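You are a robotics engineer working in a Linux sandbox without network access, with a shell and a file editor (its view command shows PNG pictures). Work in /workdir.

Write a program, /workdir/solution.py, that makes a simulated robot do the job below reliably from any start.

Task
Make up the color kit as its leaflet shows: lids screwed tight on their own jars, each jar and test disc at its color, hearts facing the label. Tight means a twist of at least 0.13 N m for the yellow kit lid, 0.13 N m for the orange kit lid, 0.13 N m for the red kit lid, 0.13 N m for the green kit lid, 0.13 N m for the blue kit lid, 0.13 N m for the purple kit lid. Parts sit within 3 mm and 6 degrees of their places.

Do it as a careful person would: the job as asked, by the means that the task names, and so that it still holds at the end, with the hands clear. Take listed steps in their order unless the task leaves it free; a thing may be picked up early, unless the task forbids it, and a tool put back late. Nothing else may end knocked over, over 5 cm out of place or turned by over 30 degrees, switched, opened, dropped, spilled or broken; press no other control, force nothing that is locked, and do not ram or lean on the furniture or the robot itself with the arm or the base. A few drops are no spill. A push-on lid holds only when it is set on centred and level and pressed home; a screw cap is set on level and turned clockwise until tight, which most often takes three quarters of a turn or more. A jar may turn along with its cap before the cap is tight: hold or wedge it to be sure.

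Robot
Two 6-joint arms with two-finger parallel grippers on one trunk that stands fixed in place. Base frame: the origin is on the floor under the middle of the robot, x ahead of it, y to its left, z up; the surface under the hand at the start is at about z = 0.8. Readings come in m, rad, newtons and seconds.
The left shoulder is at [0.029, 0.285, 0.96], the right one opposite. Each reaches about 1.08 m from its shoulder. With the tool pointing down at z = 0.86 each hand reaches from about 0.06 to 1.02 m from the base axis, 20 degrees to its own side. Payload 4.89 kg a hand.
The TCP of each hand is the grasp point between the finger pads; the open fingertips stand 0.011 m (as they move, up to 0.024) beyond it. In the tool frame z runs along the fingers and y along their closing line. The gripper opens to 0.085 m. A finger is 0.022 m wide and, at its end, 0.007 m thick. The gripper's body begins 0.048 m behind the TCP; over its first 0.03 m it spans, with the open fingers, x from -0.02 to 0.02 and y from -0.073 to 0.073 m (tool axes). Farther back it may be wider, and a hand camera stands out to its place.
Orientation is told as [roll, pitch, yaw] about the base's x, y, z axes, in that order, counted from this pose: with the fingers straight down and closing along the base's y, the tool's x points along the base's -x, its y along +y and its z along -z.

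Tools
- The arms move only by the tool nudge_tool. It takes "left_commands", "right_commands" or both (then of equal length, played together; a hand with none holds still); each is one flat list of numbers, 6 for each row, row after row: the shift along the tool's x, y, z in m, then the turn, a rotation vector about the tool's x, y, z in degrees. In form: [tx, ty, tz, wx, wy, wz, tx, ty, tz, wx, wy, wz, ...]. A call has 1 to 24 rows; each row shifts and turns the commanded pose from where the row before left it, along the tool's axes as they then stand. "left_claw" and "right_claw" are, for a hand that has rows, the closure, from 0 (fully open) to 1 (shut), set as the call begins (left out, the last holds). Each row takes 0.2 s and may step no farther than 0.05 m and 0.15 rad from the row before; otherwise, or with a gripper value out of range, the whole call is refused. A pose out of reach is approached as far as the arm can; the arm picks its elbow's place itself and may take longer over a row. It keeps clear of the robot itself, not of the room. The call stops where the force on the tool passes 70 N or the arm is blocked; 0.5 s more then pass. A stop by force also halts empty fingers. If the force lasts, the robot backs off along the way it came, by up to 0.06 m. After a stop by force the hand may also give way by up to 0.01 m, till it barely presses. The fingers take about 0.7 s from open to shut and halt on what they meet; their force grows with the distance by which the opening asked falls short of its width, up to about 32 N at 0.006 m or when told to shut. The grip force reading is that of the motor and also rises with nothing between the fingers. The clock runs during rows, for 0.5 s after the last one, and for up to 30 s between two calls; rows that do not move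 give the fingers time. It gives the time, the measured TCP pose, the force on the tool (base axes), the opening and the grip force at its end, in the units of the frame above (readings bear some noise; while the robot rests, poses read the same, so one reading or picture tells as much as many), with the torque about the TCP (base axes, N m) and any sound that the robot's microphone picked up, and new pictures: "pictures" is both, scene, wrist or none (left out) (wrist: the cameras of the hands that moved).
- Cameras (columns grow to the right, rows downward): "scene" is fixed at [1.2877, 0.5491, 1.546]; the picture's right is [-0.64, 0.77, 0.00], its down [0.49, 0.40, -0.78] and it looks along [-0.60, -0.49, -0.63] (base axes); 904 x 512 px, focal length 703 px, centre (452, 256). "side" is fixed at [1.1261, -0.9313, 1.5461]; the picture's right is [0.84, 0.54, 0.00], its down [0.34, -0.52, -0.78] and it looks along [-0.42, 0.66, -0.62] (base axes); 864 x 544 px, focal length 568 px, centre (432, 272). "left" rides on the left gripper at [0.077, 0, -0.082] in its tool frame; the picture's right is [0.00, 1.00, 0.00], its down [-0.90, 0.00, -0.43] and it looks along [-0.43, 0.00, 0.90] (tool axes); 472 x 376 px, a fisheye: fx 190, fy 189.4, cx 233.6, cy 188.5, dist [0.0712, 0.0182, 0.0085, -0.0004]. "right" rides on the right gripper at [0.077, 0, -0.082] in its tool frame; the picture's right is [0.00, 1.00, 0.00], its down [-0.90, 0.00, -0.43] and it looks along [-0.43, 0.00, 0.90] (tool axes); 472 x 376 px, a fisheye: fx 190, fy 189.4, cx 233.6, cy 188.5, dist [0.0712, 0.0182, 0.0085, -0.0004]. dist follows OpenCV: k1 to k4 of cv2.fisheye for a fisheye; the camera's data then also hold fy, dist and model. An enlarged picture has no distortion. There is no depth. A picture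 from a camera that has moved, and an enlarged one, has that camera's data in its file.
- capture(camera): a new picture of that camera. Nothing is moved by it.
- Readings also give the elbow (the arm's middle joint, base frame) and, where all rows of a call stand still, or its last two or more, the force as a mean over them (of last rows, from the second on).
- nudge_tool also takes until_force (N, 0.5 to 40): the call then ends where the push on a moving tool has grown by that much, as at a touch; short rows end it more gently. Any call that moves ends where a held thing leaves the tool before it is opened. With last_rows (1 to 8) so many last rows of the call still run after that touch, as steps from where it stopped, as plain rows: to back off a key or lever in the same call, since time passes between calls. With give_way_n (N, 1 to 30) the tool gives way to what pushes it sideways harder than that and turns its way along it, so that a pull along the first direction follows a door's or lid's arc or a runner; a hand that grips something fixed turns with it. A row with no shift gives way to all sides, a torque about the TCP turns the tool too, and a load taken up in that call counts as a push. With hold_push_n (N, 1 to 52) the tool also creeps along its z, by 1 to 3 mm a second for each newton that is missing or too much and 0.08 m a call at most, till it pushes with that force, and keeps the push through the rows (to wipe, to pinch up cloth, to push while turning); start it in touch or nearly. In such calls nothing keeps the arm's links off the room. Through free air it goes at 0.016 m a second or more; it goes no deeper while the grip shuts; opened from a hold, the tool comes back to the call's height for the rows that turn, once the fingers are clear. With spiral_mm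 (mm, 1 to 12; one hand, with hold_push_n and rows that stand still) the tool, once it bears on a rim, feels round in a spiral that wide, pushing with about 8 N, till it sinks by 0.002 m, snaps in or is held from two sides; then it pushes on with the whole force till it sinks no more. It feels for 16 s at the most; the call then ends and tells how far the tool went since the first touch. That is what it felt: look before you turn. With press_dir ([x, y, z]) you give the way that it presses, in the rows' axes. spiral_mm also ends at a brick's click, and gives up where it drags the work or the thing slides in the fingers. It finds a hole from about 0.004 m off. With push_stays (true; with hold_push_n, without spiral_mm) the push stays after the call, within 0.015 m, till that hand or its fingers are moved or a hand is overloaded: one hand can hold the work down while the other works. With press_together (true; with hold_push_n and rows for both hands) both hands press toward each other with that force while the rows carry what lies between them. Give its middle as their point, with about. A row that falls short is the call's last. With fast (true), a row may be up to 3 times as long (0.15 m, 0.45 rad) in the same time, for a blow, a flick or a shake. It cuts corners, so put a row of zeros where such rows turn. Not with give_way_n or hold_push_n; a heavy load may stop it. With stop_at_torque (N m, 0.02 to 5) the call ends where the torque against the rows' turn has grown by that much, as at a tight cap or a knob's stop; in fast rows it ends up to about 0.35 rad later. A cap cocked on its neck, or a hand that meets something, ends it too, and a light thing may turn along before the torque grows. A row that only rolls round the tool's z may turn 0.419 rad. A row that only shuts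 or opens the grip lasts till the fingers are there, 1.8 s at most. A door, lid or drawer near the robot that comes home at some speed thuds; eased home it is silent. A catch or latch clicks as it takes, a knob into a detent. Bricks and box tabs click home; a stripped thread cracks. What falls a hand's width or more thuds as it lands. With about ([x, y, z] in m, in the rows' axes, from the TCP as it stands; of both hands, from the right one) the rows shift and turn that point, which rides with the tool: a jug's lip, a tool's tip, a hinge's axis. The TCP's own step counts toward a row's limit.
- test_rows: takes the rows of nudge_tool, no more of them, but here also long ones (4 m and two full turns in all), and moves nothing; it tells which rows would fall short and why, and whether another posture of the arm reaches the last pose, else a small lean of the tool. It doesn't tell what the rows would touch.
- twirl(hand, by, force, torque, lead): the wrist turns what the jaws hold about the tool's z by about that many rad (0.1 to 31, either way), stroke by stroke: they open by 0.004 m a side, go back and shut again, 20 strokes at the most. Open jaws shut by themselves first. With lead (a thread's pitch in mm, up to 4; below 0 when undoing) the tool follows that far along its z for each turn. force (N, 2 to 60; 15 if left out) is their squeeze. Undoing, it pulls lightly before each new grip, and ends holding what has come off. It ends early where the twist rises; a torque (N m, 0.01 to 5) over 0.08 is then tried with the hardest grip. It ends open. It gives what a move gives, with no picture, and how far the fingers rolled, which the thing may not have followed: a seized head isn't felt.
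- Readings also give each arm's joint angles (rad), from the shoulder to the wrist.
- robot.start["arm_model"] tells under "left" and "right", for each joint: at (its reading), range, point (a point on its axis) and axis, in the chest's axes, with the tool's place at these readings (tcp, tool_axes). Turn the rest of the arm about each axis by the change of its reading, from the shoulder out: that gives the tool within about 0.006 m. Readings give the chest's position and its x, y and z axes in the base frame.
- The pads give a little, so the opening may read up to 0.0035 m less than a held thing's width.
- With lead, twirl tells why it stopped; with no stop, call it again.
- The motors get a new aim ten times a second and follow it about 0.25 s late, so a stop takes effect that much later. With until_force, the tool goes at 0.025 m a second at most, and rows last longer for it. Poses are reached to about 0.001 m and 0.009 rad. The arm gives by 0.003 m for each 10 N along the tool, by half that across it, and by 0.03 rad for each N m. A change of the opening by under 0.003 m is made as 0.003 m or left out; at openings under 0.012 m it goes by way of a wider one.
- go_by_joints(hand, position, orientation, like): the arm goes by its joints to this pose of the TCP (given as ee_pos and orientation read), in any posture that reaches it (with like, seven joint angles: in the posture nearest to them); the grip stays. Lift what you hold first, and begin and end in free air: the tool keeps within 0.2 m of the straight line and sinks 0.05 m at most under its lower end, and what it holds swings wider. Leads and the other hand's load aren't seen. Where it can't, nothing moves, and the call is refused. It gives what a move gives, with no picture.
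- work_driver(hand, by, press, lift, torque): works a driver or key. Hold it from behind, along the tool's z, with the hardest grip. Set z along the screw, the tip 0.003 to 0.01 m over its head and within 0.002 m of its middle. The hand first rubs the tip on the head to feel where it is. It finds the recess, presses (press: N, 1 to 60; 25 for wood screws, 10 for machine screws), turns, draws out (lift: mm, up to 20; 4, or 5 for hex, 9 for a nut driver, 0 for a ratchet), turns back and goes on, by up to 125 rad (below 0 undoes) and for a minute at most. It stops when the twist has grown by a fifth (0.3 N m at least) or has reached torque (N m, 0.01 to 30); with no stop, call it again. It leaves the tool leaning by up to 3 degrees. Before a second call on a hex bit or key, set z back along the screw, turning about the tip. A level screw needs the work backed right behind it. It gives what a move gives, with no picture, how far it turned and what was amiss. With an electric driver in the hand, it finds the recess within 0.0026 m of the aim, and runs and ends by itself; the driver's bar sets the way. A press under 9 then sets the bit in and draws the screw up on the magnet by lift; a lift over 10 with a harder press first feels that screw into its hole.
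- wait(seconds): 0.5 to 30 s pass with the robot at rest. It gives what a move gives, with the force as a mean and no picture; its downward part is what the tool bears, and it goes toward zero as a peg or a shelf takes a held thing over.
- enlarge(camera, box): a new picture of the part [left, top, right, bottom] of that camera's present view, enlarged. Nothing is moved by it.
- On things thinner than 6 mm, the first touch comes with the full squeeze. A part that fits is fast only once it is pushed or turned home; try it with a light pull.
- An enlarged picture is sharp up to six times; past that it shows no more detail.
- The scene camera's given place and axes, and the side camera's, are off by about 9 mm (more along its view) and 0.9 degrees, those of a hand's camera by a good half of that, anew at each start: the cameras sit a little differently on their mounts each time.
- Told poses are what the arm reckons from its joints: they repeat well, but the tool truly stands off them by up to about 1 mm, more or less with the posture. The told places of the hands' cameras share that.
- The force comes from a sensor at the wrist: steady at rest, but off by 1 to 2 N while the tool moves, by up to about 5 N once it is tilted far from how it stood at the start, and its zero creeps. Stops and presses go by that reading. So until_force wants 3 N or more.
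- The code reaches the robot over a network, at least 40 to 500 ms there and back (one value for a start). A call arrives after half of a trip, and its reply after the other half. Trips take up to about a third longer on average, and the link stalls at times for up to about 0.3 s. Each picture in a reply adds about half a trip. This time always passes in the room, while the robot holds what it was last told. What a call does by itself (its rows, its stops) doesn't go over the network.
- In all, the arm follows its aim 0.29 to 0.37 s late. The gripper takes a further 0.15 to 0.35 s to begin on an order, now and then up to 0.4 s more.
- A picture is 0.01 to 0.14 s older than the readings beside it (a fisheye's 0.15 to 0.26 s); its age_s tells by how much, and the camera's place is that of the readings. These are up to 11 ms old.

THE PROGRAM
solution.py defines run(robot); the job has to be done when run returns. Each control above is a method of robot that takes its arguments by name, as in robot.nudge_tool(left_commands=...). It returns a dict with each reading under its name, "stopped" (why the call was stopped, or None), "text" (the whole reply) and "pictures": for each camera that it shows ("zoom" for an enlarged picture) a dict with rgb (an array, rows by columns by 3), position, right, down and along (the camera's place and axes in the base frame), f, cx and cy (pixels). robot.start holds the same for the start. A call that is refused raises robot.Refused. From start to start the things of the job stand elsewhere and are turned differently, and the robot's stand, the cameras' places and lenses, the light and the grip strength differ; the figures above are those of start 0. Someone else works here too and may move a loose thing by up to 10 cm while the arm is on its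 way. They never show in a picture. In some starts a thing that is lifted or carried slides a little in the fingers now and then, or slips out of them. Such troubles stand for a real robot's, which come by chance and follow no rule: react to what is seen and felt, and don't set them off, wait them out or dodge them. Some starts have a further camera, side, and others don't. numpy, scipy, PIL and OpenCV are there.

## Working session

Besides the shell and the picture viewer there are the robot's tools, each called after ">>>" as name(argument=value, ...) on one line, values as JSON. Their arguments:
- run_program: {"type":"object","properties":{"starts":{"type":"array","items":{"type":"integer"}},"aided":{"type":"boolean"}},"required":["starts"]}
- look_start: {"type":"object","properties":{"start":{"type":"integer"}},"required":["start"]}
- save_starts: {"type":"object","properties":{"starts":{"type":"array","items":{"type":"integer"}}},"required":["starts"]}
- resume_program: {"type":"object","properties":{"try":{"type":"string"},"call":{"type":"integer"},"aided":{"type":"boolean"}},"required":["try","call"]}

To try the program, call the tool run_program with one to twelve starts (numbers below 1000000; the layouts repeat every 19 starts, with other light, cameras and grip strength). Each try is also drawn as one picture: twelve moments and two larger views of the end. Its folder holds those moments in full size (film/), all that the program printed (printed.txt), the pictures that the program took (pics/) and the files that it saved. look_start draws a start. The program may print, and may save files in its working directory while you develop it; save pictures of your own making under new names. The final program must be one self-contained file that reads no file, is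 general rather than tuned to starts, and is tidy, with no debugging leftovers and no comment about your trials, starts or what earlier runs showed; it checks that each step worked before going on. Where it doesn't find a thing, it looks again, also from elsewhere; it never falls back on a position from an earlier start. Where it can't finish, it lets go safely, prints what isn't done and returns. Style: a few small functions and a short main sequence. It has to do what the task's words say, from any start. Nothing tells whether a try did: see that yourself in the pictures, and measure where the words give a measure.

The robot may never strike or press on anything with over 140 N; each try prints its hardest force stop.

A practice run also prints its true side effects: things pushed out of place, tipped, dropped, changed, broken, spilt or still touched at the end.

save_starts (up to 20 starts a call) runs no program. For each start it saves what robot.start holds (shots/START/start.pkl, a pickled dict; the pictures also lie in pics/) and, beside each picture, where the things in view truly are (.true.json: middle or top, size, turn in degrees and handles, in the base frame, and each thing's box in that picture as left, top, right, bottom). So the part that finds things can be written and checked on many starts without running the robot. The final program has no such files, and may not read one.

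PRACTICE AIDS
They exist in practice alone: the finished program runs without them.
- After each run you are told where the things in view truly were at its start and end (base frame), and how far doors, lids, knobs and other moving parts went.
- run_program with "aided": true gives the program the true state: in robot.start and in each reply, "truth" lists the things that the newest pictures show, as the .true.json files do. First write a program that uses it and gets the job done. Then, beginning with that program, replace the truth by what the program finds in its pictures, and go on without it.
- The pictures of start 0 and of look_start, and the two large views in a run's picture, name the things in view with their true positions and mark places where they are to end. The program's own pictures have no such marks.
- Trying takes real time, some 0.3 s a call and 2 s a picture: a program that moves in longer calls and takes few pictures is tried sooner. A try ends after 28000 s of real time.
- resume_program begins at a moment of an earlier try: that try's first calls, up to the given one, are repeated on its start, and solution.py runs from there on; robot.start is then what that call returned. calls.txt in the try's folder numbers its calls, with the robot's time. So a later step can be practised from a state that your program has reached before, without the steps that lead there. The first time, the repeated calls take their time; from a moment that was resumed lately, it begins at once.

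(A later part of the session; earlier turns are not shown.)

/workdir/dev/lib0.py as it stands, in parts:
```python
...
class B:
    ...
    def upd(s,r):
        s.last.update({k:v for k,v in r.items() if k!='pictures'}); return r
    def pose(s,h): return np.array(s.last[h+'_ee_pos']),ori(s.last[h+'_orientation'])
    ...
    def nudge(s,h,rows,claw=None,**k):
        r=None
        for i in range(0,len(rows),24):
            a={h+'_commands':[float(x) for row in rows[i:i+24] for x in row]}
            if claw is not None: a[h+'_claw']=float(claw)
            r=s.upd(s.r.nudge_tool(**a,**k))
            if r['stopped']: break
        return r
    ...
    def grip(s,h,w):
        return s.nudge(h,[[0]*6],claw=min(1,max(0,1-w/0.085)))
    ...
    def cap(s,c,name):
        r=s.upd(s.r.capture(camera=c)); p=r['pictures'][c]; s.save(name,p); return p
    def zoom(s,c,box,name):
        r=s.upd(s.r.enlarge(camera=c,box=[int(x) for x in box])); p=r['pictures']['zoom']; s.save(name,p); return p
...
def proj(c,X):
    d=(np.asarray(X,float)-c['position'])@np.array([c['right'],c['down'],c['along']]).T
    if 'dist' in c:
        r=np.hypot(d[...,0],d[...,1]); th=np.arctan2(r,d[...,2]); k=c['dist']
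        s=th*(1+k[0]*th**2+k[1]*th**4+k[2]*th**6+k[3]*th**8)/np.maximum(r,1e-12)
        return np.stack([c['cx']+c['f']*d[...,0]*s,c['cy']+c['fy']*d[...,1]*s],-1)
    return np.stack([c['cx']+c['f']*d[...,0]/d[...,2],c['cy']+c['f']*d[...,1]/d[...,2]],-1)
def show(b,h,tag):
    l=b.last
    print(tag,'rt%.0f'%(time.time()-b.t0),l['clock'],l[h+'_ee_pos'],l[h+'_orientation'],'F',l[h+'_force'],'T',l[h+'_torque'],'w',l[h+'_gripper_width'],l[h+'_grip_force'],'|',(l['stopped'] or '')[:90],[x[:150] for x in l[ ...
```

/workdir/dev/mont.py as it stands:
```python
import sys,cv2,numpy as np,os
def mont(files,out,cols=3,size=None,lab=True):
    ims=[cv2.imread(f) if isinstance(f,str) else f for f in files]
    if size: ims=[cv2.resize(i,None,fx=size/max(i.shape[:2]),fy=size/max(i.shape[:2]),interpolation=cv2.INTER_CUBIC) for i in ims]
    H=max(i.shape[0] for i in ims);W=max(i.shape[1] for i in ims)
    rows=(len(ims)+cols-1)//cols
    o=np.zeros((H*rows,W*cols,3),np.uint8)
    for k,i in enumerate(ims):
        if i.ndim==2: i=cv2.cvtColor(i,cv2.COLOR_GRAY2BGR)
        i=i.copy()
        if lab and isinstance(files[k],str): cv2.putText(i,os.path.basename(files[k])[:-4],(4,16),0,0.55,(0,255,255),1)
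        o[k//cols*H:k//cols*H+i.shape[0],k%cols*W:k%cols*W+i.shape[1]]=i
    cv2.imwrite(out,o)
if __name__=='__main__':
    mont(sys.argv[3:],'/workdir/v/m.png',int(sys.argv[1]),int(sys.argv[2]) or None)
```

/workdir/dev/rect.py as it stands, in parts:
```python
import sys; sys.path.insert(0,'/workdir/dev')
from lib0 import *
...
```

>>> resume_program(try="005_start2", call=31, aided=true)

```text
start 2: the program ran to its end; ended at 65 s after 19 calls; force stops 0; side effects: kit lid is still touched; picture: runs/007_start2/film.png
truly, at the start (base frame, m): color kit rack middle [0.584, 0.053, 0.813], turned -89.0 degrees; yellow kit jar middle [0.578, 0.306, 0.82], turned -89.0 degrees; yellow test disc middle [0.602, -0.23, 0.826], turned -89.0 degrees; orange kit jar middle [0.648, 0.235, 0.82], turned -89.0 degrees; orange test disc middle [0.662, -0.228, 0.826], turned -89.0 degrees; red kit jar middle [0.6, 0.395, 0.82], turned -112.0 degrees; red test disc middle [0.599, -0.12, 0.826], turned -89.0 degrees; green kit jar middle [0.669, 0.434, 0.82], turned 94.0 degrees; green test disc middle [0.66, -0.173, 0.826], turned -89.0 degrees; blue kit jar middle [0.58, 0.234, 0.82], turned -89.0 degrees; blue test disc middle [0.659, -0.118, 0.826], turned -89.0 degrees; purple kit jar middle [0.646, 0.307, 0.82], turned -89.0 degrees; purple test disc middle [0.6, -0.175, 0.826], turned -89.0 degrees; green kit bottle middle [0.686, -0.299, 0.834], turned -42.0 degrees; graphite block middle [0.552, -0.3, 0.812], turned -86.0 degrees; yellow kit lid middle [0.522, -0.119, 0.811], turned -112.0 degrees
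truly, at the end (base frame, m): color kit rack middle [0.585, 0.053, 0.813], turned -89.0 degrees; yellow kit jar middle [0.637, 0.139, 0.828], turned -146.0 degrees; yellow test disc middle [0.602, -0.23, 0.826], turned -89.0 degrees; orange kit jar middle [0.648, 0.235, 0.82], turned -89.0 degrees; orange test disc middle [0.662, -0.228, 0.826], turned -89.0 degrees; red kit jar middle [0.6, 0.395, 0.82], turned -112.0 degrees; red test disc middle [0.599, -0.12, 0.826], turned -89.0 degrees; green kit jar middle [0.669, 0.434, 0.82], turned 94.0 degrees; green test disc middle [0.661, -0.173, 0.826], turned -89.0 degrees; blue kit jar middle [0.58, 0.234, 0.82], turned -89.0 degrees; blue test disc middle [0.659, -0.118, 0.826], turned -89.0 degrees; purple kit jar middle [0.646, 0.307, 0.82], turned -89.0 degrees; purple test disc middle [0.601, -0.175, 0.826], turned -89.0 degrees; green kit bottle middle [0.687, -0.299, 0.834], turned -42.0 degrees; graphite block middle [0.553, -0.3, 0.812], turned -86.0 degrees; yellow kit lid middle [0.637, 0.139, 0.839], turned -177.0 degrees
open rt4 43.8 [0.6378, 0.1364, 0.8616] [-0.003, 0.002, -2.463] F [-0.6, -0.5, -0.2] T [0.08, -0.08, 0.01] w 0.0468 0.1 |  []
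back rt8 47.4 [0.6365, 0.1373, 0.8618] [0.0, -0.001, 2.908] F [0.0, -0.5, 0.4] T [0.08, 0.01, -0.01] w 0.0468 0.0 |  []
grip rt15 49.4 [0.6365, 0.1374, 0.8618] [0.0, -0.001, 2.906] F [0.1, -0.4, 0.5] T [0.07, -0.01, 0.0] w 0.0376 33.5 |  []
turn rt33 53.0 [0.6379, 0.1372, 0.8604] [0.002, -0.003, -0.59] F [-0.8, -3.0, 12.0] T [-0.09, 0.09, 0.04] w 0.0376 34.1 |  []
[([0.637, 0.138, 0.828], -144.0), ([0.637, 0.138, 0.839], -93.0), ([0.584, 0.053, 0.813], -89.0)]
turn rt43 54.7 [0.6379, 0.1373, 0.8603] [0.002, 0.0, -0.801] F [-0.3, -3.0, 19.8] T [-0.07, 0.04, 0.04] w 0.0376 34.0 |  []
[([0.637, 0.138, 0.828], -145.0), ([0.637, 0.138, 0.839], -105.0), ([0.584, 0.053, 0.813], -89.0)]
turn rt50 56.4 [0.6378, 0.1375, 0.8602] [0.002, 0.0, -1.009] F [-1.0, -2.7, 19.3] T [-0.05, 0.02, 0.03] w 0.0376 33.4 |  []
[([0.637, 0.139, 0.828], -145.0), ([0.637, 0.139, 0.839], -117.0), ([0.584, 0.053, 0.813], -89.0)]
turn rt59 58.1 [0.6377, 0.1377, 0.8601] [0.001, 0.0, -1.218] F [-0.2, -3.0, 20.0] T [0.02, 0.15, 0.03] w 0.0376 33.7 |  []
[([0.637, 0.139, 0.828], -145.0), ([0.637, 0.139, 0.839], -129.0), ([0.584, 0.053, 0.813], -89.0)]
turn rt67 59.8 [0.6375, 0.1379, 0.8602] [0.003, 0.002, -1.426] F [-1.0, -3.1, 20.0] T [0.02, 0.06, 0.02] w 0.0376 33.4 |  []
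[([0.637, 0.139, 0.828], -145.0), ([0.637, 0.139, 0.839], -141.0), ([0.584, 0.053, 0.813], -89.0)]
turn rt76 61.5 [0.6374, 0.138, 0.8601] [0.004, 0.002, -1.639] F [-2.7, -1.7, 19.8] T [0.0, 0.04, 0.04] w 0.0376 33.4 |  []
[([0.637, 0.139, 0.828], -145.0), ([0.637, 0.139, 0.839], -153.0), ([0.585, 0.053, 0.813], -89.0)]
turn rt85 63.2 [0.6374, 0.1381, 0.86] [0.002, 0.004, -1.843] F [-2.4, -1.2, 19.6] T [-0.05, 0.04, 0.04] w 0.0376 33.7 |  []
[([0.637, 0.139, 0.828], -145.0), ([0.637, 0.139, 0.839], -165.0), ([0.585, 0.053, 0.813], -89.0)]
turn rt95 64.8 [0.6373, 0.1382, 0.86] [0.002, 0.005, -2.054] F [-3.2, -1.1, 19.2] T [0.04, 0.01, 0.05] w 0.0376 34.0 |  []
[([0.637, 0.139, 0.828], -146.0), ([0.637, 0.139, 0.839], -177.0), ([0.585, 0.053, 0.813], -89.0)]
```

```bash
cd /workdir; head -8 runs/007*/printed.txt
```

```text
open rt4 43.8 [0.6378, 0.1364, 0.8616] [-0.003, 0.002, -2.463] F [-0.6, -0.5, -0.2] T [0.08, -0.08, 0.01] w 0.0468 0.1 |  []
back rt8 47.4 [0.6365, 0.1373, 0.8618] [0.0, -0.001, 2.908] F [0.0, -0.5, 0.4] T [0.08, 0.01, -0.01] w 0.0468 0.0 |  []
grip rt15 49.4 [0.6365, 0.1374, 0.8618] [0.0, -0.001, 2.906] F [0.1, -0.4, 0.5] T [0.07, -0.01, 0.0] w 0.0376 33.5 |  []
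turn rt33 53.0 [0.6379, 0.1372, 0.8604] [0.002, -0.003, -0.59] F [-0.8, -3.0, 12.0] T [-0.09, 0.09, 0.04] w 0.0376 34.1 |  []
[([0.637, 0.138, 0.828], -144.0), ([0.637, 0.138, 0.839], -93.0), ([0.584, 0.053, 0.813], -89.0)]
turn rt43 54.7 [0.6379, 0.1373, 0.8603] [0.002, 0.0, -0.801] F [-0.3, -3.0, 19.8] T [-0.07, 0.04, 0.04] w 0.0376 34.0 |  []
[([0.637, 0.138, 0.828], -145.0), ([0.637, 0.138, 0.839], -105.0), ([0.584, 0.053, 0.813], -89.0)]
turn rt50 56.4 [0.6378, 0.1375, 0.8602] [0.002, 0.0, -1.009] F [-1.0, -2.7, 19.3] T [-0.05, 0.02, 0.03] w 0.0376 33.4 |  []
```

```bash
cd /workdir; cat > dev/e1.py <<'E'
def run(robot):
    b=B(robot)
    T=b.truth
    h='right'
    def tr(n):
        b.cap(h,n); print([(t['centre'],t['yaw']) for t in (T('yellow kit jar'),T('yellow kit lid'),T('color kit rack'))])
    b.nudge(h,[[0,0,-0.005,0,0,0],[0]*6],claw=1-0.047/0.085)
    b.nudge(h,[[0,0,0,0,0,-22]]*14)
    b.grip(h,0)
    r=b.nudge(h,[[0,0,0,0,0,20]]*14,hold_push_n=12,stop_at_torque=0.1); show(b,h,'turn')
    b.nudge(h,[[0,0,-0.003,0,0,0],[0]*6],claw=1-0.047/0.085); show(b,h,'open')
    b.nudge(h,[[0,0,0,0,0,-22]]*13); show(b,h,'back')
    b.grip(h,0); show(b,h,'grip')
    tr('a1')
    for i in range(3):
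        r=b.nudge(h,[[0,0,0,0,0,8]]*11,hold_push_n=20,stop_at_torque=0.06); show(b,h,'turn')
        tr('a2')
        if r['stopped']: break
    for i in range(5):
        r=b.nudge(h,[[0,0,0,0,0,3]]*2,hold_push_n=20,stop_at_torque=0.3); show(b,h,'turn')
        tr('a2')
E
cat dev/lib0.py dev/e1.py > solution.py
```

```text
(no output)
```

>>> resume_program(try="005_start2", call=31, aided=true)

```text
start 2: the program ran to its end; ended at 72 s after 20 calls; force stops 0; side effects: kit lid is still touched; picture: runs/008_start2/film.png
truly, at the start (base frame, m): color kit rack middle [0.584, 0.053, 0.813], turned -89.0 degrees; yellow kit jar middle [0.578, 0.306, 0.82], turned -89.0 degrees; yellow test disc middle [0.602, -0.23, 0.826], turned -89.0 degrees; orange kit jar middle [0.648, 0.235, 0.82], turned -89.0 degrees; orange test disc middle [0.662, -0.228, 0.826], turned -89.0 degrees; red kit jar middle [0.6, 0.395, 0.82], turned -112.0 degrees; red test disc middle [0.599, -0.12, 0.826], turned -89.0 degrees; green kit jar middle [0.669, 0.434, 0.82], turned 94.0 degrees; green test disc middle [0.66, -0.173, 0.826], turned -89.0 degrees; blue kit jar middle [0.58, 0.234, 0.82], turned -89.0 degrees; blue test disc middle [0.659, -0.118, 0.826], turned -89.0 degrees; purple kit jar middle [0.646, 0.307, 0.82], turned -89.0 degrees; purple test disc middle [0.6, -0.175, 0.826], turned -89.0 degrees; green kit bottle middle [0.686, -0.299, 0.834], turned -42.0 degrees; graphite block middle [0.552, -0.3, 0.812], turned -86.0 degrees; yellow kit lid middle [0.522, -0.119, 0.811], turned -112.0 degrees
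truly, at the end (base frame, m): color kit rack middle [0.585, 0.053, 0.813], turned -89.0 degrees; yellow kit jar middle [0.638, 0.139, 0.828], turned -165.0 degrees; yellow test disc middle [0.602, -0.23, 0.826], turned -89.0 degrees; orange kit jar middle [0.648, 0.235, 0.82], turned -89.0 degrees; orange test disc middle [0.662, -0.228, 0.826], turned -89.0 degrees; red kit jar middle [0.6, 0.395, 0.82], turned -112.0 degrees; red test disc middle [0.599, -0.12, 0.826], turned -89.0 degrees; green kit jar middle [0.67, 0.434, 0.82], turned 94.0 degrees; green test disc middle [0.661, -0.173, 0.826], turned -89.0 degrees; blue kit jar middle [0.58, 0.234, 0.82], turned -89.0 degrees; blue test disc middle [0.659, -0.118, 0.826], turned -89.0 degrees; purple kit jar middle [0.646, 0.307, 0.82], turned -89.0 degrees; purple test disc middle [0.601, -0.175, 0.826], turned -89.0 degrees; green kit bottle middle [0.687, -0.299, 0.834], turned -42.0 degrees; graphite block middle [0.553, -0.3, 0.812], turned -86.0 degrees; yellow kit lid middle [0.638, 0.139, 0.839], turned 138.0 degrees
turn rt41 54.6 [0.6372, 0.1376, 0.8599] [0.002, 0.004, -1.983] F [-0.7, -3.0, 9.8] T [0.0, 0.04, 0.02] w 0.0376 34.1 |  []
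open rt44 56.4 [0.6374, 0.1377, 0.857] [0.002, 0.004, -1.983] F [-0.1, 0.0, -0.1] T [0.02, -0.02, 0.01] w 0.0476 0.1 |  []
back rt49 59.8 [0.6371, 0.1377, 0.8565] [0.002, -0.002, 3.007] F [-0.3, 0.1, -0.2] T [-0.01, -0.04, 0.01] w 0.0476 0.0 |  []
grip rt57 61.8 [0.6371, 0.1377, 0.8568] [0.002, 0.0, 3.004] F [-0.2, 0.0, 0.3] T [0.0, -0.03, 0.0] w 0.0376 33.3 |  []
[([0.637, 0.138, 0.828], -146.0), ([0.637, 0.138, 0.839], -173.0), ([0.584, 0.053, 0.813], -89.0)]
turn rt65 63.8 [0.6373, 0.1385, 0.8567] [-0.002, 0.0, 2.665] F [0.1, -0.3, 1.4] T [0.05, -0.06, 0.0] w 0.0376 33.1 | stopped in row 3 (right hand): the torque grew by the amount asked; the commanded pose is  []
[([0.637, 0.138, 0.828], -145.0), ([0.637, 0.138, 0.839], 168.0), ([0.584, 0.053, 0.813], -89.0)]
turn rt72 65.3 [0.6375, 0.1388, 0.8566] [-0.004, 0.002, 2.566] F [-2.9, -2.7, 18.8] T [-0.11, 0.19, 0.1] w 0.0376 34.0 |  []
[([0.637, 0.139, 0.828], -148.0), ([0.637, 0.139, 0.839], 162.0), ([0.585, 0.053, 0.813], -89.0)]
turn rt79 66.8 [0.6375, 0.1389, 0.8565] [-0.004, 0.002, 2.464] F [-3.4, -3.2, 19.2] T [-0.04, 0.19, 0.12] w 0.0376 33.5 |  []
[([0.637, 0.139, 0.828], -150.0), ([0.637, 0.139, 0.839], 156.0), ([0.585, 0.053, 0.813], -89.0)]
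turn rt86 68.3 [0.6376, 0.1389, 0.8565] [-0.005, 0.003, 2.356] F [-1.5, -1.5, 18.7] T [-0.01, 0.13, 0.13] w 0.0376 34.0 |  []
[([0.638, 0.139, 0.828], -156.0), ([0.638, 0.139, 0.839], 150.0), ([0.585, 0.053, 0.813], -89.0)]
turn rt94 69.8 [0.6379, 0.1388, 0.8564] [-0.002, 0.003, 2.253] F [-1.6, -1.6, 19.1] T [0.0, 0.04, 0.1] w 0.0376 33.3 |  []
[([0.638, 0.139, 0.828], -160.0), ([0.638, 0.139, 0.839], 144.0), ([0.585, 0.053, 0.813], -89.0)]
turn rt100 71.3 [0.6379, 0.1389, 0.8564] [-0.004, 0.002, 2.147] F [-1.3, -1.0, 18.4] T [0.08, 0.08, 0.14] w 0.0376 33.2 |  []
[([0.638, 0.139, 0.828], -165.0), ([0.638, 0.139, 0.839], 138.0), ([0.585, 0.053, 0.813], -89.0)]
```

```bash
cd /workdir; head -6 runs/008*/printed.txt
```

```text
turn rt41 54.6 [0.6372, 0.1376, 0.8599] [0.002, 0.004, -1.983] F [-0.7, -3.0, 9.8] T [0.0, 0.04, 0.02] w 0.0376 34.1 |  []
open rt44 56.4 [0.6374, 0.1377, 0.857] [0.002, 0.004, -1.983] F [-0.1, 0.0, -0.1] T [0.02, -0.02, 0.01] w 0.0476 0.1 |  []
back rt49 59.8 [0.6371, 0.1377, 0.8565] [0.002, -0.002, 3.007] F [-0.3, 0.1, -0.2] T [-0.01, -0.04, 0.01] w 0.0476 0.0 |  []
grip rt57 61.8 [0.6371, 0.1377, 0.8568] [0.002, 0.0, 3.004] F [-0.2, 0.0, 0.3] T [0.0, -0.03, 0.0] w 0.0376 33.3 |  []
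[([0.637, 0.138, 0.828], -146.0), ([0.637, 0.138, 0.839], -173.0), ([0.584, 0.053, 0.813], -89.0)]
turn rt65 63.8 [0.6373, 0.1385, 0.8567] [-0.002, 0.0, 2.665] F [0.1, -0.3, 1.4] T [0.05, -0.06, 0.0] w 0.0376 33.1 | stopped in row 3 (right hand): the torque grew by the amount asked; the commanded pose is  []
```

```bash
cd /workdir; cat > dev/e1.py <<'E'
def run(robot):
    b=B(robot)
    T=b.truth
    h='right'
    def tr(n):
        b.cap(h,n); print([(t['centre'],t['yaw']) for t in (T('yellow kit jar'),T('yellow kit lid'),T('color kit rack'))])
    b.nudge(h,[[0,0,-0.005,0,0,0],[0]*6],claw=1-0.047/0.085)
    b.nudge(h,[[0,0,-0.015,0,0,0]]+[[0,0,0,0,0,-60]]*5,fast=True); show(b,h,'back')
    b.grip(h,0.024); show(b,h,'grip')
    b.nudge(h,[[0,0,0.004,0,0,0]]*4,until_force=5); show(b,h,'touch')
    b.zoom(h,[164,150,304,290],'l2')
    r=b.nudge(h,[[0,0,0,0,0,20]]*14,hold_push_n=30,stop_at_torque=0.1); show(b,h,'turn')
    tr('a1')
    b.nudge(h,[[0,0,-0.018,0,0,0]]+[[0]*6]+[[0,0,0,0,0,-45]]*4,fast=True); show(b,h,'back')
    b.nudge(h,[[0,0,0.004,0,0,0]]*4,until_force=5); show(b,h,'touch')
    r=b.nudge(h,[[0,0,0,0,0,0]]*2,hold_push_n=45); show(b,h,'press')
    for i in range(6):
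        r=b.nudge(h,[[0,0,0,0,0,4]]*3,hold_push_n=45,stop_at_torque=0.3); show(b,h,'turn')
        tr('a2')
E
cat dev/lib0.py dev/e1.py > solution.py
```

```text
(no output)
```

>>> resume_program(try="005_start2", call=31, aided=true)

```text
start 2: the program crashed; ended at 44 s after 2 calls; force stops 0; side effects: none; picture: runs/009_start2/film.png
truly, at the start (base frame, m): color kit rack middle [0.584, 0.053, 0.813], turned -89.0 degrees; yellow kit jar middle [0.578, 0.306, 0.82], turned -89.0 degrees; yellow test disc middle [0.602, -0.23, 0.826], turned -89.0 degrees; orange kit jar middle [0.648, 0.235, 0.82], turned -89.0 degrees; orange test disc middle [0.662, -0.228, 0.826], turned -89.0 degrees; red kit jar middle [0.6, 0.395, 0.82], turned -112.0 degrees; red test disc middle [0.599, -0.12, 0.826], turned -89.0 degrees; green kit jar middle [0.669, 0.434, 0.82], turned 94.0 degrees; green test disc middle [0.66, -0.173, 0.826], turned -89.0 degrees; blue kit jar middle [0.58, 0.234, 0.82], turned -89.0 degrees; blue test disc middle [0.659, -0.118, 0.826], turned -89.0 degrees; purple kit jar middle [0.646, 0.307, 0.82], turned -89.0 degrees; purple test disc middle [0.6, -0.175, 0.826], turned -89.0 degrees; green kit bottle middle [0.686, -0.299, 0.834], turned -42.0 degrees; graphite block middle [0.552, -0.3, 0.812], turned -86.0 degrees; yellow kit lid middle [0.522, -0.119, 0.811], turned -112.0 degrees
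truly, at the end (base frame, m): color kit rack middle [0.584, 0.053, 0.813], turned -89.0 degrees; yellow kit jar middle [0.637, 0.137, 0.828], turned -139.0 degrees; yellow test disc middle [0.602, -0.23, 0.826], turned -89.0 degrees; orange kit jar middle [0.648, 0.235, 0.82], turned -89.0 degrees; orange test disc middle [0.662, -0.228, 0.826], turned -89.0 degrees; red kit jar middle [0.6, 0.395, 0.82], turned -112.0 degrees; red test disc middle [0.599, -0.12, 0.826], turned -89.0 degrees; green kit jar middle [0.669, 0.434, 0.82], turned 94.0 degrees; green test disc middle [0.66, -0.173, 0.826], turned -89.0 degrees; blue kit jar middle [0.58, 0.234, 0.82], turned -89.0 degrees; blue test disc middle [0.659, -0.119, 0.826], turned -89.0 degrees; purple kit jar middle [0.646, 0.307, 0.82], turned -89.0 degrees; purple test disc middle [0.6, -0.175, 0.826], turned -89.0 degrees; green kit bottle middle [0.687, -0.299, 0.834], turned -42.0 degrees; graphite block middle [0.552, -0.3, 0.812], turned -86.0 degrees; yellow kit lid middle [0.637, 0.137, 0.841], turned 107.0 degrees
Traceback (most recent call last):
  File "solution.py", line 63, in run
    b.nudge(h,[[0,0,-0.015,0,0,0]]+[[0,0,0,0,0,-60]]*5,fast=True); show(b,h,'back')
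    ~~~~~~~^^^^^^^^^^^^^^^^^^^^^^^^^^^^^^^^^^^^^^^^^^^^^^^^^^^^^^
  File "solution.py", line 25, in nudge
    r=s.upd(s.r.nudge_tool(**a,**k))
            ~~~~~~~~~~~~~~^^^^^^^^^
Refused: row 2 steps farther than a row can; nothing moved
```

```bash
cd /workdir; head -8 runs/009*/printed.txt
```

```text
Traceback (most recent call last):
  File "solution.py", line 63, in run
    b.nudge(h,[[0,0,-0.015,0,0,0]]+[[0,0,0,0,0,-60]]*5,fast=True); show(b,h,'back')
    ~~~~~~~^^^^^^^^^^^^^^^^^^^^^^^^^^^^^^^^^^^^^^^^^^^^^^^^^^^^^^
```

```bash
cd /workdir; sed -i 's/\[\[0,0,0,0,0,-60\]\]\*5,fast=True/[[0,0,0,0,0,-23]]*13/; s/\[\[0,0,0,0,0,-45\]\]\*4,fast=True/[[0,0,0,0,0,-23]]*6/' dev/e1.py; cat dev/lib0.py dev/e1.py > solution.py
```

```text
(no output)
```

>>> resume_program(try="005_start2", call=31, aided=true)

```text
start 2: the program ran to its end; ended at 67 s after 22 calls; force stops 0; side effects: kit lid is still touched; picture: runs/010_start2/film.png
truly, at the start (base frame, m): color kit rack middle [0.584, 0.053, 0.813], turned -89.0 degrees; yellow kit jar middle [0.578, 0.306, 0.82], turned -89.0 degrees; yellow test disc middle [0.602, -0.23, 0.826], turned -89.0 degrees; orange kit jar middle [0.648, 0.235, 0.82], turned -89.0 degrees; orange test disc middle [0.662, -0.228, 0.826], turned -89.0 degrees; red kit jar middle [0.6, 0.395, 0.82], turned -112.0 degrees; red test disc middle [0.599, -0.12, 0.826], turned -89.0 degrees; green kit jar middle [0.669, 0.434, 0.82], turned 94.0 degrees; green test disc middle [0.66, -0.173, 0.826], turned -89.0 degrees; blue kit jar middle [0.58, 0.234, 0.82], turned -89.0 degrees; blue test disc middle [0.659, -0.118, 0.826], turned -89.0 degrees; purple kit jar middle [0.646, 0.307, 0.82], turned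 -89.0 degrees; purple test disc middle [0.6, -0.175, 0.826], turned -89.0 degrees; green kit bottle middle [0.686, -0.299, 0.834], turned -42.0 degrees; graphite block middle [0.552, -0.3, 0.812], turned -86.0 degrees; yellow kit lid middle [0.522, -0.119, 0.811], turned -112.0 degrees
truly, at the end (base frame, m): color kit rack middle [0.586, 0.054, 0.813], turned -89.0 degrees; yellow kit jar middle [0.639, 0.139, 0.828], turned -144.0 degrees; yellow test disc middle [0.602, -0.23, 0.826], turned -89.0 degrees; orange kit jar middle [0.648, 0.236, 0.82], turned -89.0 degrees; orange test disc middle [0.662, -0.228, 0.826], turned -89.0 degrees; red kit jar middle [0.601, 0.395, 0.82], turned -112.0 degrees; red test disc middle [0.6, -0.12, 0.826], turned -89.0 degrees; green kit jar middle [0.67, 0.434, 0.82], turned 94.0 degrees; green test disc middle [0.661, -0.173, 0.826], turned -89.0 degrees; blue kit jar middle [0.58, 0.234, 0.82], turned -89.0 degrees; blue test disc middle [0.66, -0.118, 0.826], turned -89.0 degrees; purple kit jar middle [0.647, 0.308, 0.82], turned -89.0 degrees; purple test disc middle [0.601, -0.175, 0.826], turned -89.0 degrees; green kit bottle middle [0.687, -0.299, 0.834], turned -42.0 degrees; graphite block middle [0.553, -0.3, 0.812], turned -86.0 degrees; yellow kit lid middle [0.639, 0.139, 0.839], turned 157.0 degrees
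F [0.0, -0.5, 0.3] T [0.08, 0.01, -0.02] w 0.0468 0.0 |  []
grip rt14 48.8 [0.6367, 0.1375, 0.8767] [0.002, 0.0, 2.745] F [-0.1, -0.5, 0.1] T [0.08, -0.02, -0.01] w 0.0236 0.0 |  []
touch rt18 50.3 [0.6369, 0.1377, 0.8695] [0.002, 0.0, 2.745] F [-0.2, 0.1, 1.0] T [0.01, -0.01, 0.01] w 0.0236 0.1 | stopped in row 4 (right hand): the force on the tool changed by as much as was asked; the  []
turn rt41 54.6 [0.6377, 0.1369, 0.8673] [-0.002, 0.002, -2.143] F [-4.9, -6.3, 31.6] T [-0.1, 0.23, 0.05] w 0.0236 3.7 |  []
[([0.637, 0.138, 0.828], -142.0), ([0.637, 0.138, 0.839], -172.0), ([0.585, 0.053, 0.813], -89.0)]
back rt47 56.2 [0.6369, 0.1382, 0.8686] [-0.002, 0.002, -1.923] F [-0.5, 0.4, -0.7] T [-0.03, -0.06, 0.0] w 0.0224 0.1 | stopped in row 3 (right hand): the held thing left the tool; the commanded pose is now the []
touch rt51 57.4 [0.637, 0.138, 0.8683] [-0.002, 0.002, -1.923] F [-0.4, 0.2, 0.4] T [0.0, -0.05, 0.01] w 0.0224 0.1 | stopped in row 2 (right hand): the force on the tool changed by as much as was asked; the  []
press rt56 58.6 [0.6374, 0.1378, 0.8673] [0.002, 0.004, -1.923] F [-3.5, -3.1, 21.9] T [-0.1, 0.09, 0.01] w 0.0228 2.3 |  []
turn rt62 60.0 [0.6379, 0.138, 0.8669] [0.0, 0.007, -2.129] F [-5.7, -4.8, 43.0] T [-0.08, 0.31, 0.05] w 0.024 5.3 |  []
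[([0.638, 0.139, 0.828], -142.0), ([0.638, 0.139, 0.839], 176.0), ([0.585, 0.053, 0.813], -89.0)]
turn rt71 61.7 [0.638, 0.1383, 0.8671] [-0.003, 0.009, -2.335] F [-6.0, -4.9, 44.2] T [-0.11, 0.29, 0.12] w 0.024 5.6 |  []
[([0.638, 0.139, 0.828], -143.0), ([0.638, 0.139, 0.839], 164.0), ([0.585, 0.054, 0.813], -89.0)]
turn rt78 63.2 [0.6382, 0.1383, 0.867] [-0.007, 0.012, -2.452] F [-5.2, -1.6, 44.3] T [-0.03, 0.31, 0.15] w 0.0244 6.5 |  []
[([0.638, 0.14, 0.828], -143.0), ([0.638, 0.14, 0.839], 158.0), ([0.585, 0.054, 0.813], -89.0)]
turn rt84 64.5 [0.6385, 0.1381, 0.8669] [-0.011, 0.012, -2.456] F [-6.8, 0.1, 44.2] T [0.05, 0.35, 0.06] w 0.0248 8.0 |  []
[([0.638, 0.139, 0.828], -144.0), ([0.638, 0.139, 0.839], 157.0), ([0.585, 0.054, 0.813], -89.0)]
turn rt91 65.8 [0.6387, 0.1381, 0.8668] [-0.011, 0.012, -2.457] F [-6.4, -0.1, 43.8] T [0.07, 0.31, 0.04] w 0.0248 7.5 |  []
[([0.639, 0.139, 0.828], -144.0), ([0.639, 0.139, 0.839], 157.0), ([0.586, 0.054, 0.813], -89.0)]
turn rt97 67.1 [0.6388, 0.1382, 0.8669] [-0.009, 0.012, -2.457] F [-5.4, -0.6, 44.0] T [-0.01, 0.31, 0.03] w 0.0244 7.1 |  []
[([0.639, 0.139, 0.828], -144.0), ([0.639, 0.139, 0.839], 157.0), ([0.586, 0.054, 0.813], -89.0)]
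```

```bash
cd /workdir; head -8 runs/010*/printed.txt
```

```text
back rt11 47.4 [0.6367, 0.1374, 0.8768] [0.002, 0.0, 2.747] F [0.0, -0.5, 0.3] T [0.08, 0.01, -0.02] w 0.0468 0.0 |  []
grip rt14 48.8 [0.6367, 0.1375, 0.8767] [0.002, 0.0, 2.745] F [-0.1, -0.5, 0.1] T [0.08, -0.02, -0.01] w 0.0236 0.0 |  []
touch rt18 50.3 [0.6369, 0.1377, 0.8695] [0.002, 0.0, 2.745] F [-0.2, 0.1, 1.0] T [0.01, -0.01, 0.01] w 0.0236 0.1 | stopped in row 4 (right hand): the force on the tool changed by as much as was asked; the  []
turn rt41 54.6 [0.6377, 0.1369, 0.8673] [-0.002, 0.002, -2.143] F [-4.9, -6.3, 31.6] T [-0.1, 0.23, 0.05] w 0.0236 3.7 |  []
[([0.637, 0.138, 0.828], -142.0), ([0.637, 0.138, 0.839], -172.0), ([0.585, 0.053, 0.813], -89.0)]
back rt47 56.2 [0.6369, 0.1382, 0.8686] [-0.002, 0.002, -1.923] F [-0.5, 0.4, -0.7] T [-0.03, -0.06, 0.0] w 0.0224 0.1 | stopped in row 3 (right hand): the held thing left the tool; the commanded pose is now the []
touch rt51 57.4 [0.637, 0.138, 0.8683] [-0.002, 0.002, -1.923] F [-0.4, 0.2, 0.4] T [0.0, -0.05, 0.01] w 0.0224 0.1 | stopped in row 2 (right hand): the force on the tool changed by as much as was asked; the  []
press rt56 58.6 [0.6374, 0.1378, 0.8673] [0.002, 0.004, -1.923] F [-3.5, -3.1, 21.9] T [-0.1, 0.09, 0.01] w 0.0228 2.3 |  []
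```

```bash
cd /workdir; cat > dev/o1.py <<'E'
import sys; sys.path.insert(0,'/workdir/dev')
from lib0 import *
from mont import mont
ims=[]
for s in range(19):
    st=pickle.load(open(f'shots/{s}/start.pkl','rb'))
    th=json.load(open(f'shots/{s}/pics/000_scene.true.json'))['things']
    rk=[t for t in th if 'rack' in t['name']][0]['centre']
    row=[]
    for h,ys in (('left',(0.52,-0.13)),('right',(-0.08,-0.50))):
        c=st['pictures'][h]
        Y,X=np.meshgrid(np.arange(ys[0],ys[1],-0.0017)+rk[1],np.arange(0.2,-0.17,-0.0017)+rk[0])
        uv=proj(c,np.stack([X,Y,np.full_like(X,0.82)],-1)).astype(np.float32)
        row.append(cv2.remap(c['rgb'],uv[...,0],uv[...,1],cv2.INTER_LINEAR)[:,:,::-1])
    im=np.hstack(row).copy(); cv2.putText(im,str(s),(4,16),0,0.6,(0,255,255),2); ims.append(im)
mont(ims,'v/m.png',3)
E
python3 dev/o1.py
```

```text
(no output)
```

View /workdir/v/m.png

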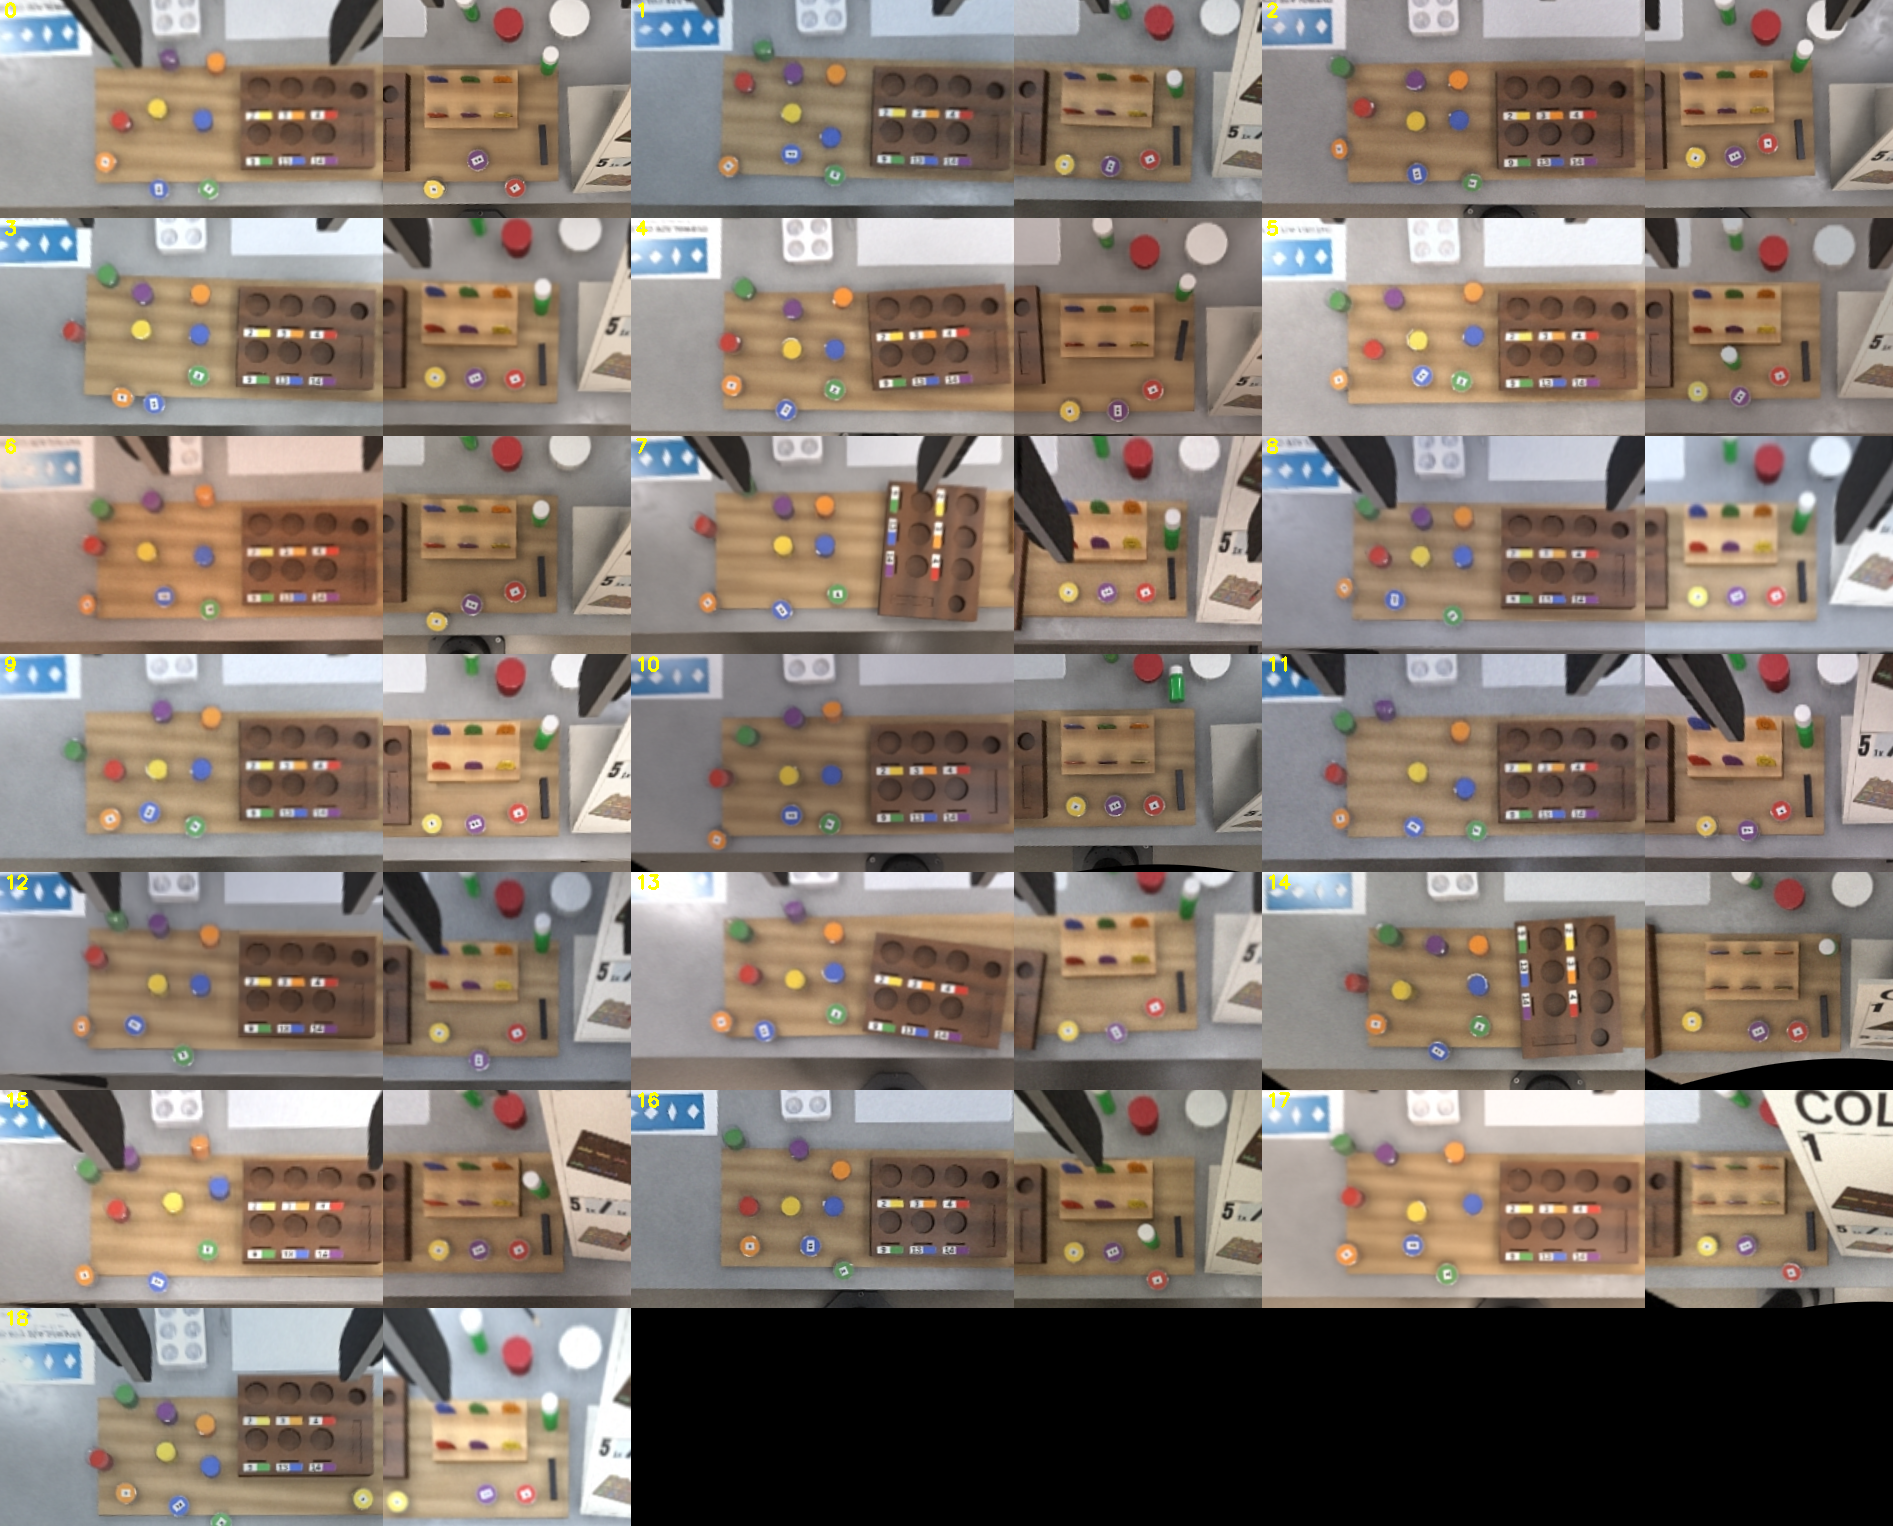

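```bash
cd /workdir; python3 - <<'E'
import sys; sys.path.insert(0,'dev')
from lib0 import *
st=pickle.load(open('shots/0/start.pkl','rb'))
def ray(c,u,v):
    d=c['along']+c['right']*(u-c['cx'])/c['f']+c['down']*(v-c['cy'])/c['f']; return np.array(c['position']),d/np.linalg.norm(d)
def tri(*rs):
    A=sum(np.eye(3)-np.outer(d,d) for p,d in rs); b=sum((np.eye(3)-np.outer(d,d))@p for p,d in rs); return np.linalg.solve(A,b)
def pl(r,z): p,d=r; return p+d*(z-p[2])/d[2]
S,D=st['pictures']['scene'],st['pictures']['side']
print('top near',tri(ray(S,277,66),ray(D,379,219)))
print('top far',tri(ray(S,133,14),ray(D,155,405)))
print('base near back',tri(ray(S,282,210),ray(D,405,349)), pl(ray(S,282,210),0.8))
print('bottom near front',pl(ray(S,356,165),0.8))
print('bottom far front',pl(ray(D,141,479),0.8))
print('board',[pl(ray(S,*q),0.806).round(3) for q in [(739,368),(674,461),(285,231),(358,178)]])
print('table edge',[pl(ray(S,*q),0.8).round(3) for q in [(900,420),(620,283)]])
print('decoy',pl(ray(S,291,294),0.8),'red',pl(ray(S,276,256),0.825))
E
```

```text
top near [ 0.64692653 -0.34860951  1.06607924]
top far [ 0.65513015 -0.76332683  1.05649623]
base near back [ 0.68742937 -0.35272439  0.80327422] [ 0.67203209 -0.36240674  0.8       ]
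bottom near front [ 0.47592666 -0.3697359   0.8       ]
bottom far front [ 0.52377849 -0.77480798  0.8       ]
board [array([0.52 , 0.435, 0.806]), array([0.718, 0.433, 0.806]), array([ 0.715, -0.301,  0.806]), array([ 0.514, -0.325,  0.806])]
table edge [array([0.467, 0.632, 0.8  ]), array([0.458, 0.216, 0.8  ])]
decoy [ 0.81252295 -0.17231581  0.8       ] red [ 0.78330433 -0.23827178  0.825     ]
```

```bash
cd /workdir; cat > dev/cs.py <<'E'
import sys; sys.path.insert(0,'/workdir/dev')
from lib0 import *
from mont import mont
def gains(c,cx,cy):
    Y,X=np.meshgrid(np.arange(-0.4,0.6,0.004),np.arange(0.45,1.0,0.004))
    uv=proj(c,np.stack([X,Y,np.full_like(X,0.8)],-1)).astype(np.float32)
    px=cv2.remap(cv2.blur(c['rgb'],(3,3)),uv[...,0],uv[...,1],cv2.INTER_LINEAR).reshape(-1,3).astype(float)
    px=px[(px.min(1)>70)&(px.max(1)<245)]
    L=np.log(px); L-=L.mean(1,keepdims=True)
    m=np.zeros(3)
    for r in (0.25,0.15,0.1,0.06,0.04):
        m=np.median(L[np.linalg.norm(L-m,axis=1)<r],0)
    return np.exp(-m)
ims=[]
for s in range(19):
    st=pickle.load(open(f'shots/{s}/start.pkl','rb'))
    th={t['name']:t for t in json.load(open(f'shots/{s}/pics/000_scene.true.json'))['things']}
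    rk=th['color kit rack']['centre']
    c=st['pictures']['left']; g=gains(c,0,0)
    img=np.clip(c['rgb']*g/255,0,1).astype(np.float32)
    hsv=cv2.cvtColor(cv2.blur(img,(3,3)),cv2.COLOR_RGB2HSV)
    out=[]
    for col in 'red orange yellow green blue purple'.split():
        X=np.array(th[col+' kit jar']['centre'])+[0,0,0.005]
        u=proj(c,X).round().astype(int); w=hsv[u[1]-3:u[1]+4,u[0]-3:u[0]+4].reshape(-1,3)
        w=w[np.argsort(-w[:,1]*w[:,2])[:12]]; w[w[:,0]>340,0]-=360
        out.append(np.median(w,0))
    Y,X=np.meshgrid(np.arange(0.15,0.35,0.004)+rk[1],np.arange(-0.07,0.07,0.004)+rk[0])
    u=proj(c,np.stack([X,Y,np.full_like(X,0.806)],-1)).round().astype(int); out.append(np.median(hsv[u[...,1],u[...,0]].reshape(-1,3),0))
    Y,X=np.meshgrid(np.arange(-0.08,0.08,0.004)+rk[1],np.arange(-0.07,0.07,0.004)+rk[0])
    u=proj(c,np.stack([X,Y,np.full_like(X,0.82)],-1)).round().astype(int); out.append(np.median(hsv[u[...,1],u[...,0]].reshape(-1,3),0))
    print('%2d'%s,g.round(2),' | '.join('%3.0f %.2f %.2f'%tuple(o) for o in out))
E
python3 dev/cs.py
```

```text
 0 [1. 1. 1.]   5 0.67 0.81 |  30 0.72 0.98 |  48 0.66 0.98 |  38 0.12 0.49 | 227 0.53 0.82 | 287 0.29 0.52 |  34 0.37 0.70 |  23 0.41 0.46
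 1 [1.07 1.   0.94]   4 0.67 0.71 |  29 0.74 0.88 |  47 0.66 0.87 | 119 0.34 0.52 | 227 0.54 0.69 | 289 0.40 0.50 |  33 0.37 0.60 |  23 0.38 0.40
 2 [0.98 1.02 1.  ]   5 0.67 0.66 |  29 0.74 0.87 |  47 0.68 0.82 | 114 0.42 0.49 | 227 0.55 0.65 | 289 0.39 0.47 |  32 0.38 0.55 |  23 0.40 0.36
 3 [1.03 1.   0.98]   5 0.66 0.74 |  30 0.71 1.00 |  49 0.64 0.99 | 115 0.40 0.63 | 227 0.53 0.82 | 289 0.39 0.59 |  34 0.37 0.70 |  23 0.38 0.46
 4 [0.99 1.   1.01]   5 0.67 0.76 |  30 0.74 0.98 |  47 0.67 0.94 | 116 0.41 0.60 | 228 0.55 0.76 | 290 0.39 0.54 |  33 0.37 0.64 |  23 0.39 0.44
 5 [0.98 1.01 1.02]   5 0.67 0.85 |  32 0.63 0.95 |  55 0.53 0.96 | 115 0.38 0.67 | 228 0.53 0.84 | 289 0.39 0.63 |  33 0.36 0.74 |  23 0.42 0.47
 6 [0.89 1.02 1.11]   5 0.63 0.67 |  29 0.61 0.82 |  50 0.63 0.84 | 112 0.35 0.55 | 227 0.52 0.75 | 294 0.37 0.52 |  33 0.38 0.65 |  23 0.44 0.44
 7 [0.98 1.01 1.02]   4 0.62 0.69 |  30 0.74 0.95 |  49 0.66 0.95 |  83 0.16 0.22 | 227 0.53 0.78 | 291 0.39 0.54 |  34 0.38 0.67 |  23 0.39 0.49
 8 [1.03 1.02 0.96]   4 0.66 0.74 |  30 0.71 0.87 |  49 0.62 0.88 | 118 0.36 0.55 | 226 0.53 0.74 | 289 0.40 0.50 |  32 0.36 0.62 |  22 0.40 0.45
 9 [1.03 1.   0.97]   5 0.67 0.84 |  31 0.67 0.97 |  50 0.62 0.95 | 116 0.39 0.60 | 227 0.53 0.79 | 290 0.39 0.60 |  33 0.37 0.70 |  23 0.40 0.48
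10 [1.   1.02 0.98]   4 0.68 0.60 |  29 0.74 0.76 |  47 0.68 0.73 | 116 0.42 0.46 | 227 0.56 0.59 | 289 0.40 0.41 |  33 0.39 0.50 |  22 0.35 0.37
11 [1.03 1.02 0.95]   4 0.66 0.67 |  30 0.73 0.88 |  48 0.65 0.89 | 117 0.40 0.53 | 227 0.55 0.72 | 285 0.35 0.46 |  33 0.37 0.64 |  22 0.38 0.42
12 [1.02 1.01 0.97]   4 0.65 0.68 |  28 0.73 0.86 |  47 0.66 0.86 | 107 0.23 0.53 | 227 0.54 0.67 | 288 0.38 0.45 |  33 0.38 0.61 |  24 0.44 0.40
13 [0.99 1.01 1.  ]   5 0.66 0.79 |  30 0.71 0.98 |  48 0.66 0.96 | 115 0.39 0.60 | 228 0.54 0.79 | 288 0.33 0.57 |  33 0.36 0.67 |  23 0.41 0.43
14 [0.99 1.   1.01]   4 0.58 0.61 |  29 0.76 0.90 |  47 0.68 0.83 | 114 0.40 0.49 | 228 0.55 0.68 | 289 0.39 0.47 |  32 0.38 0.58 |  23 0.38 0.44
15 [0.98 1.01 1.01]   5 0.66 0.88 |  28 0.57 0.93 |  59 0.52 0.98 | 115 0.37 0.66 | 227 0.53 0.90 | 289 0.33 0.59 |  34 0.37 0.79 |  23 0.42 0.54
16 [1.03 1.01 0.96]   4 0.68 0.67 |  30 0.75 0.86 |  47 0.68 0.84 | 117 0.40 0.52 | 227 0.55 0.67 | 289 0.40 0.48 |  33 0.38 0.56 |  22 0.36 0.40
17 [0.95 1.01 1.05]   4 0.66 0.78 |  34 0.63 0.95 |  52 0.60 0.95 | 116 0.35 0.60 | 227 0.53 0.84 | 291 0.39 0.58 |  34 0.37 0.71 |  23 0.39 0.53
18 [1.06 0.99 0.95]   4 0.66 0.72 |  31 0.66 0.90 |  50 0.60 0.89 | 119 0.38 0.58 | 225 0.53 0.76 | 288 0.39 0.55 |  32 0.35 0.63 |  23 0.40 0.44
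```

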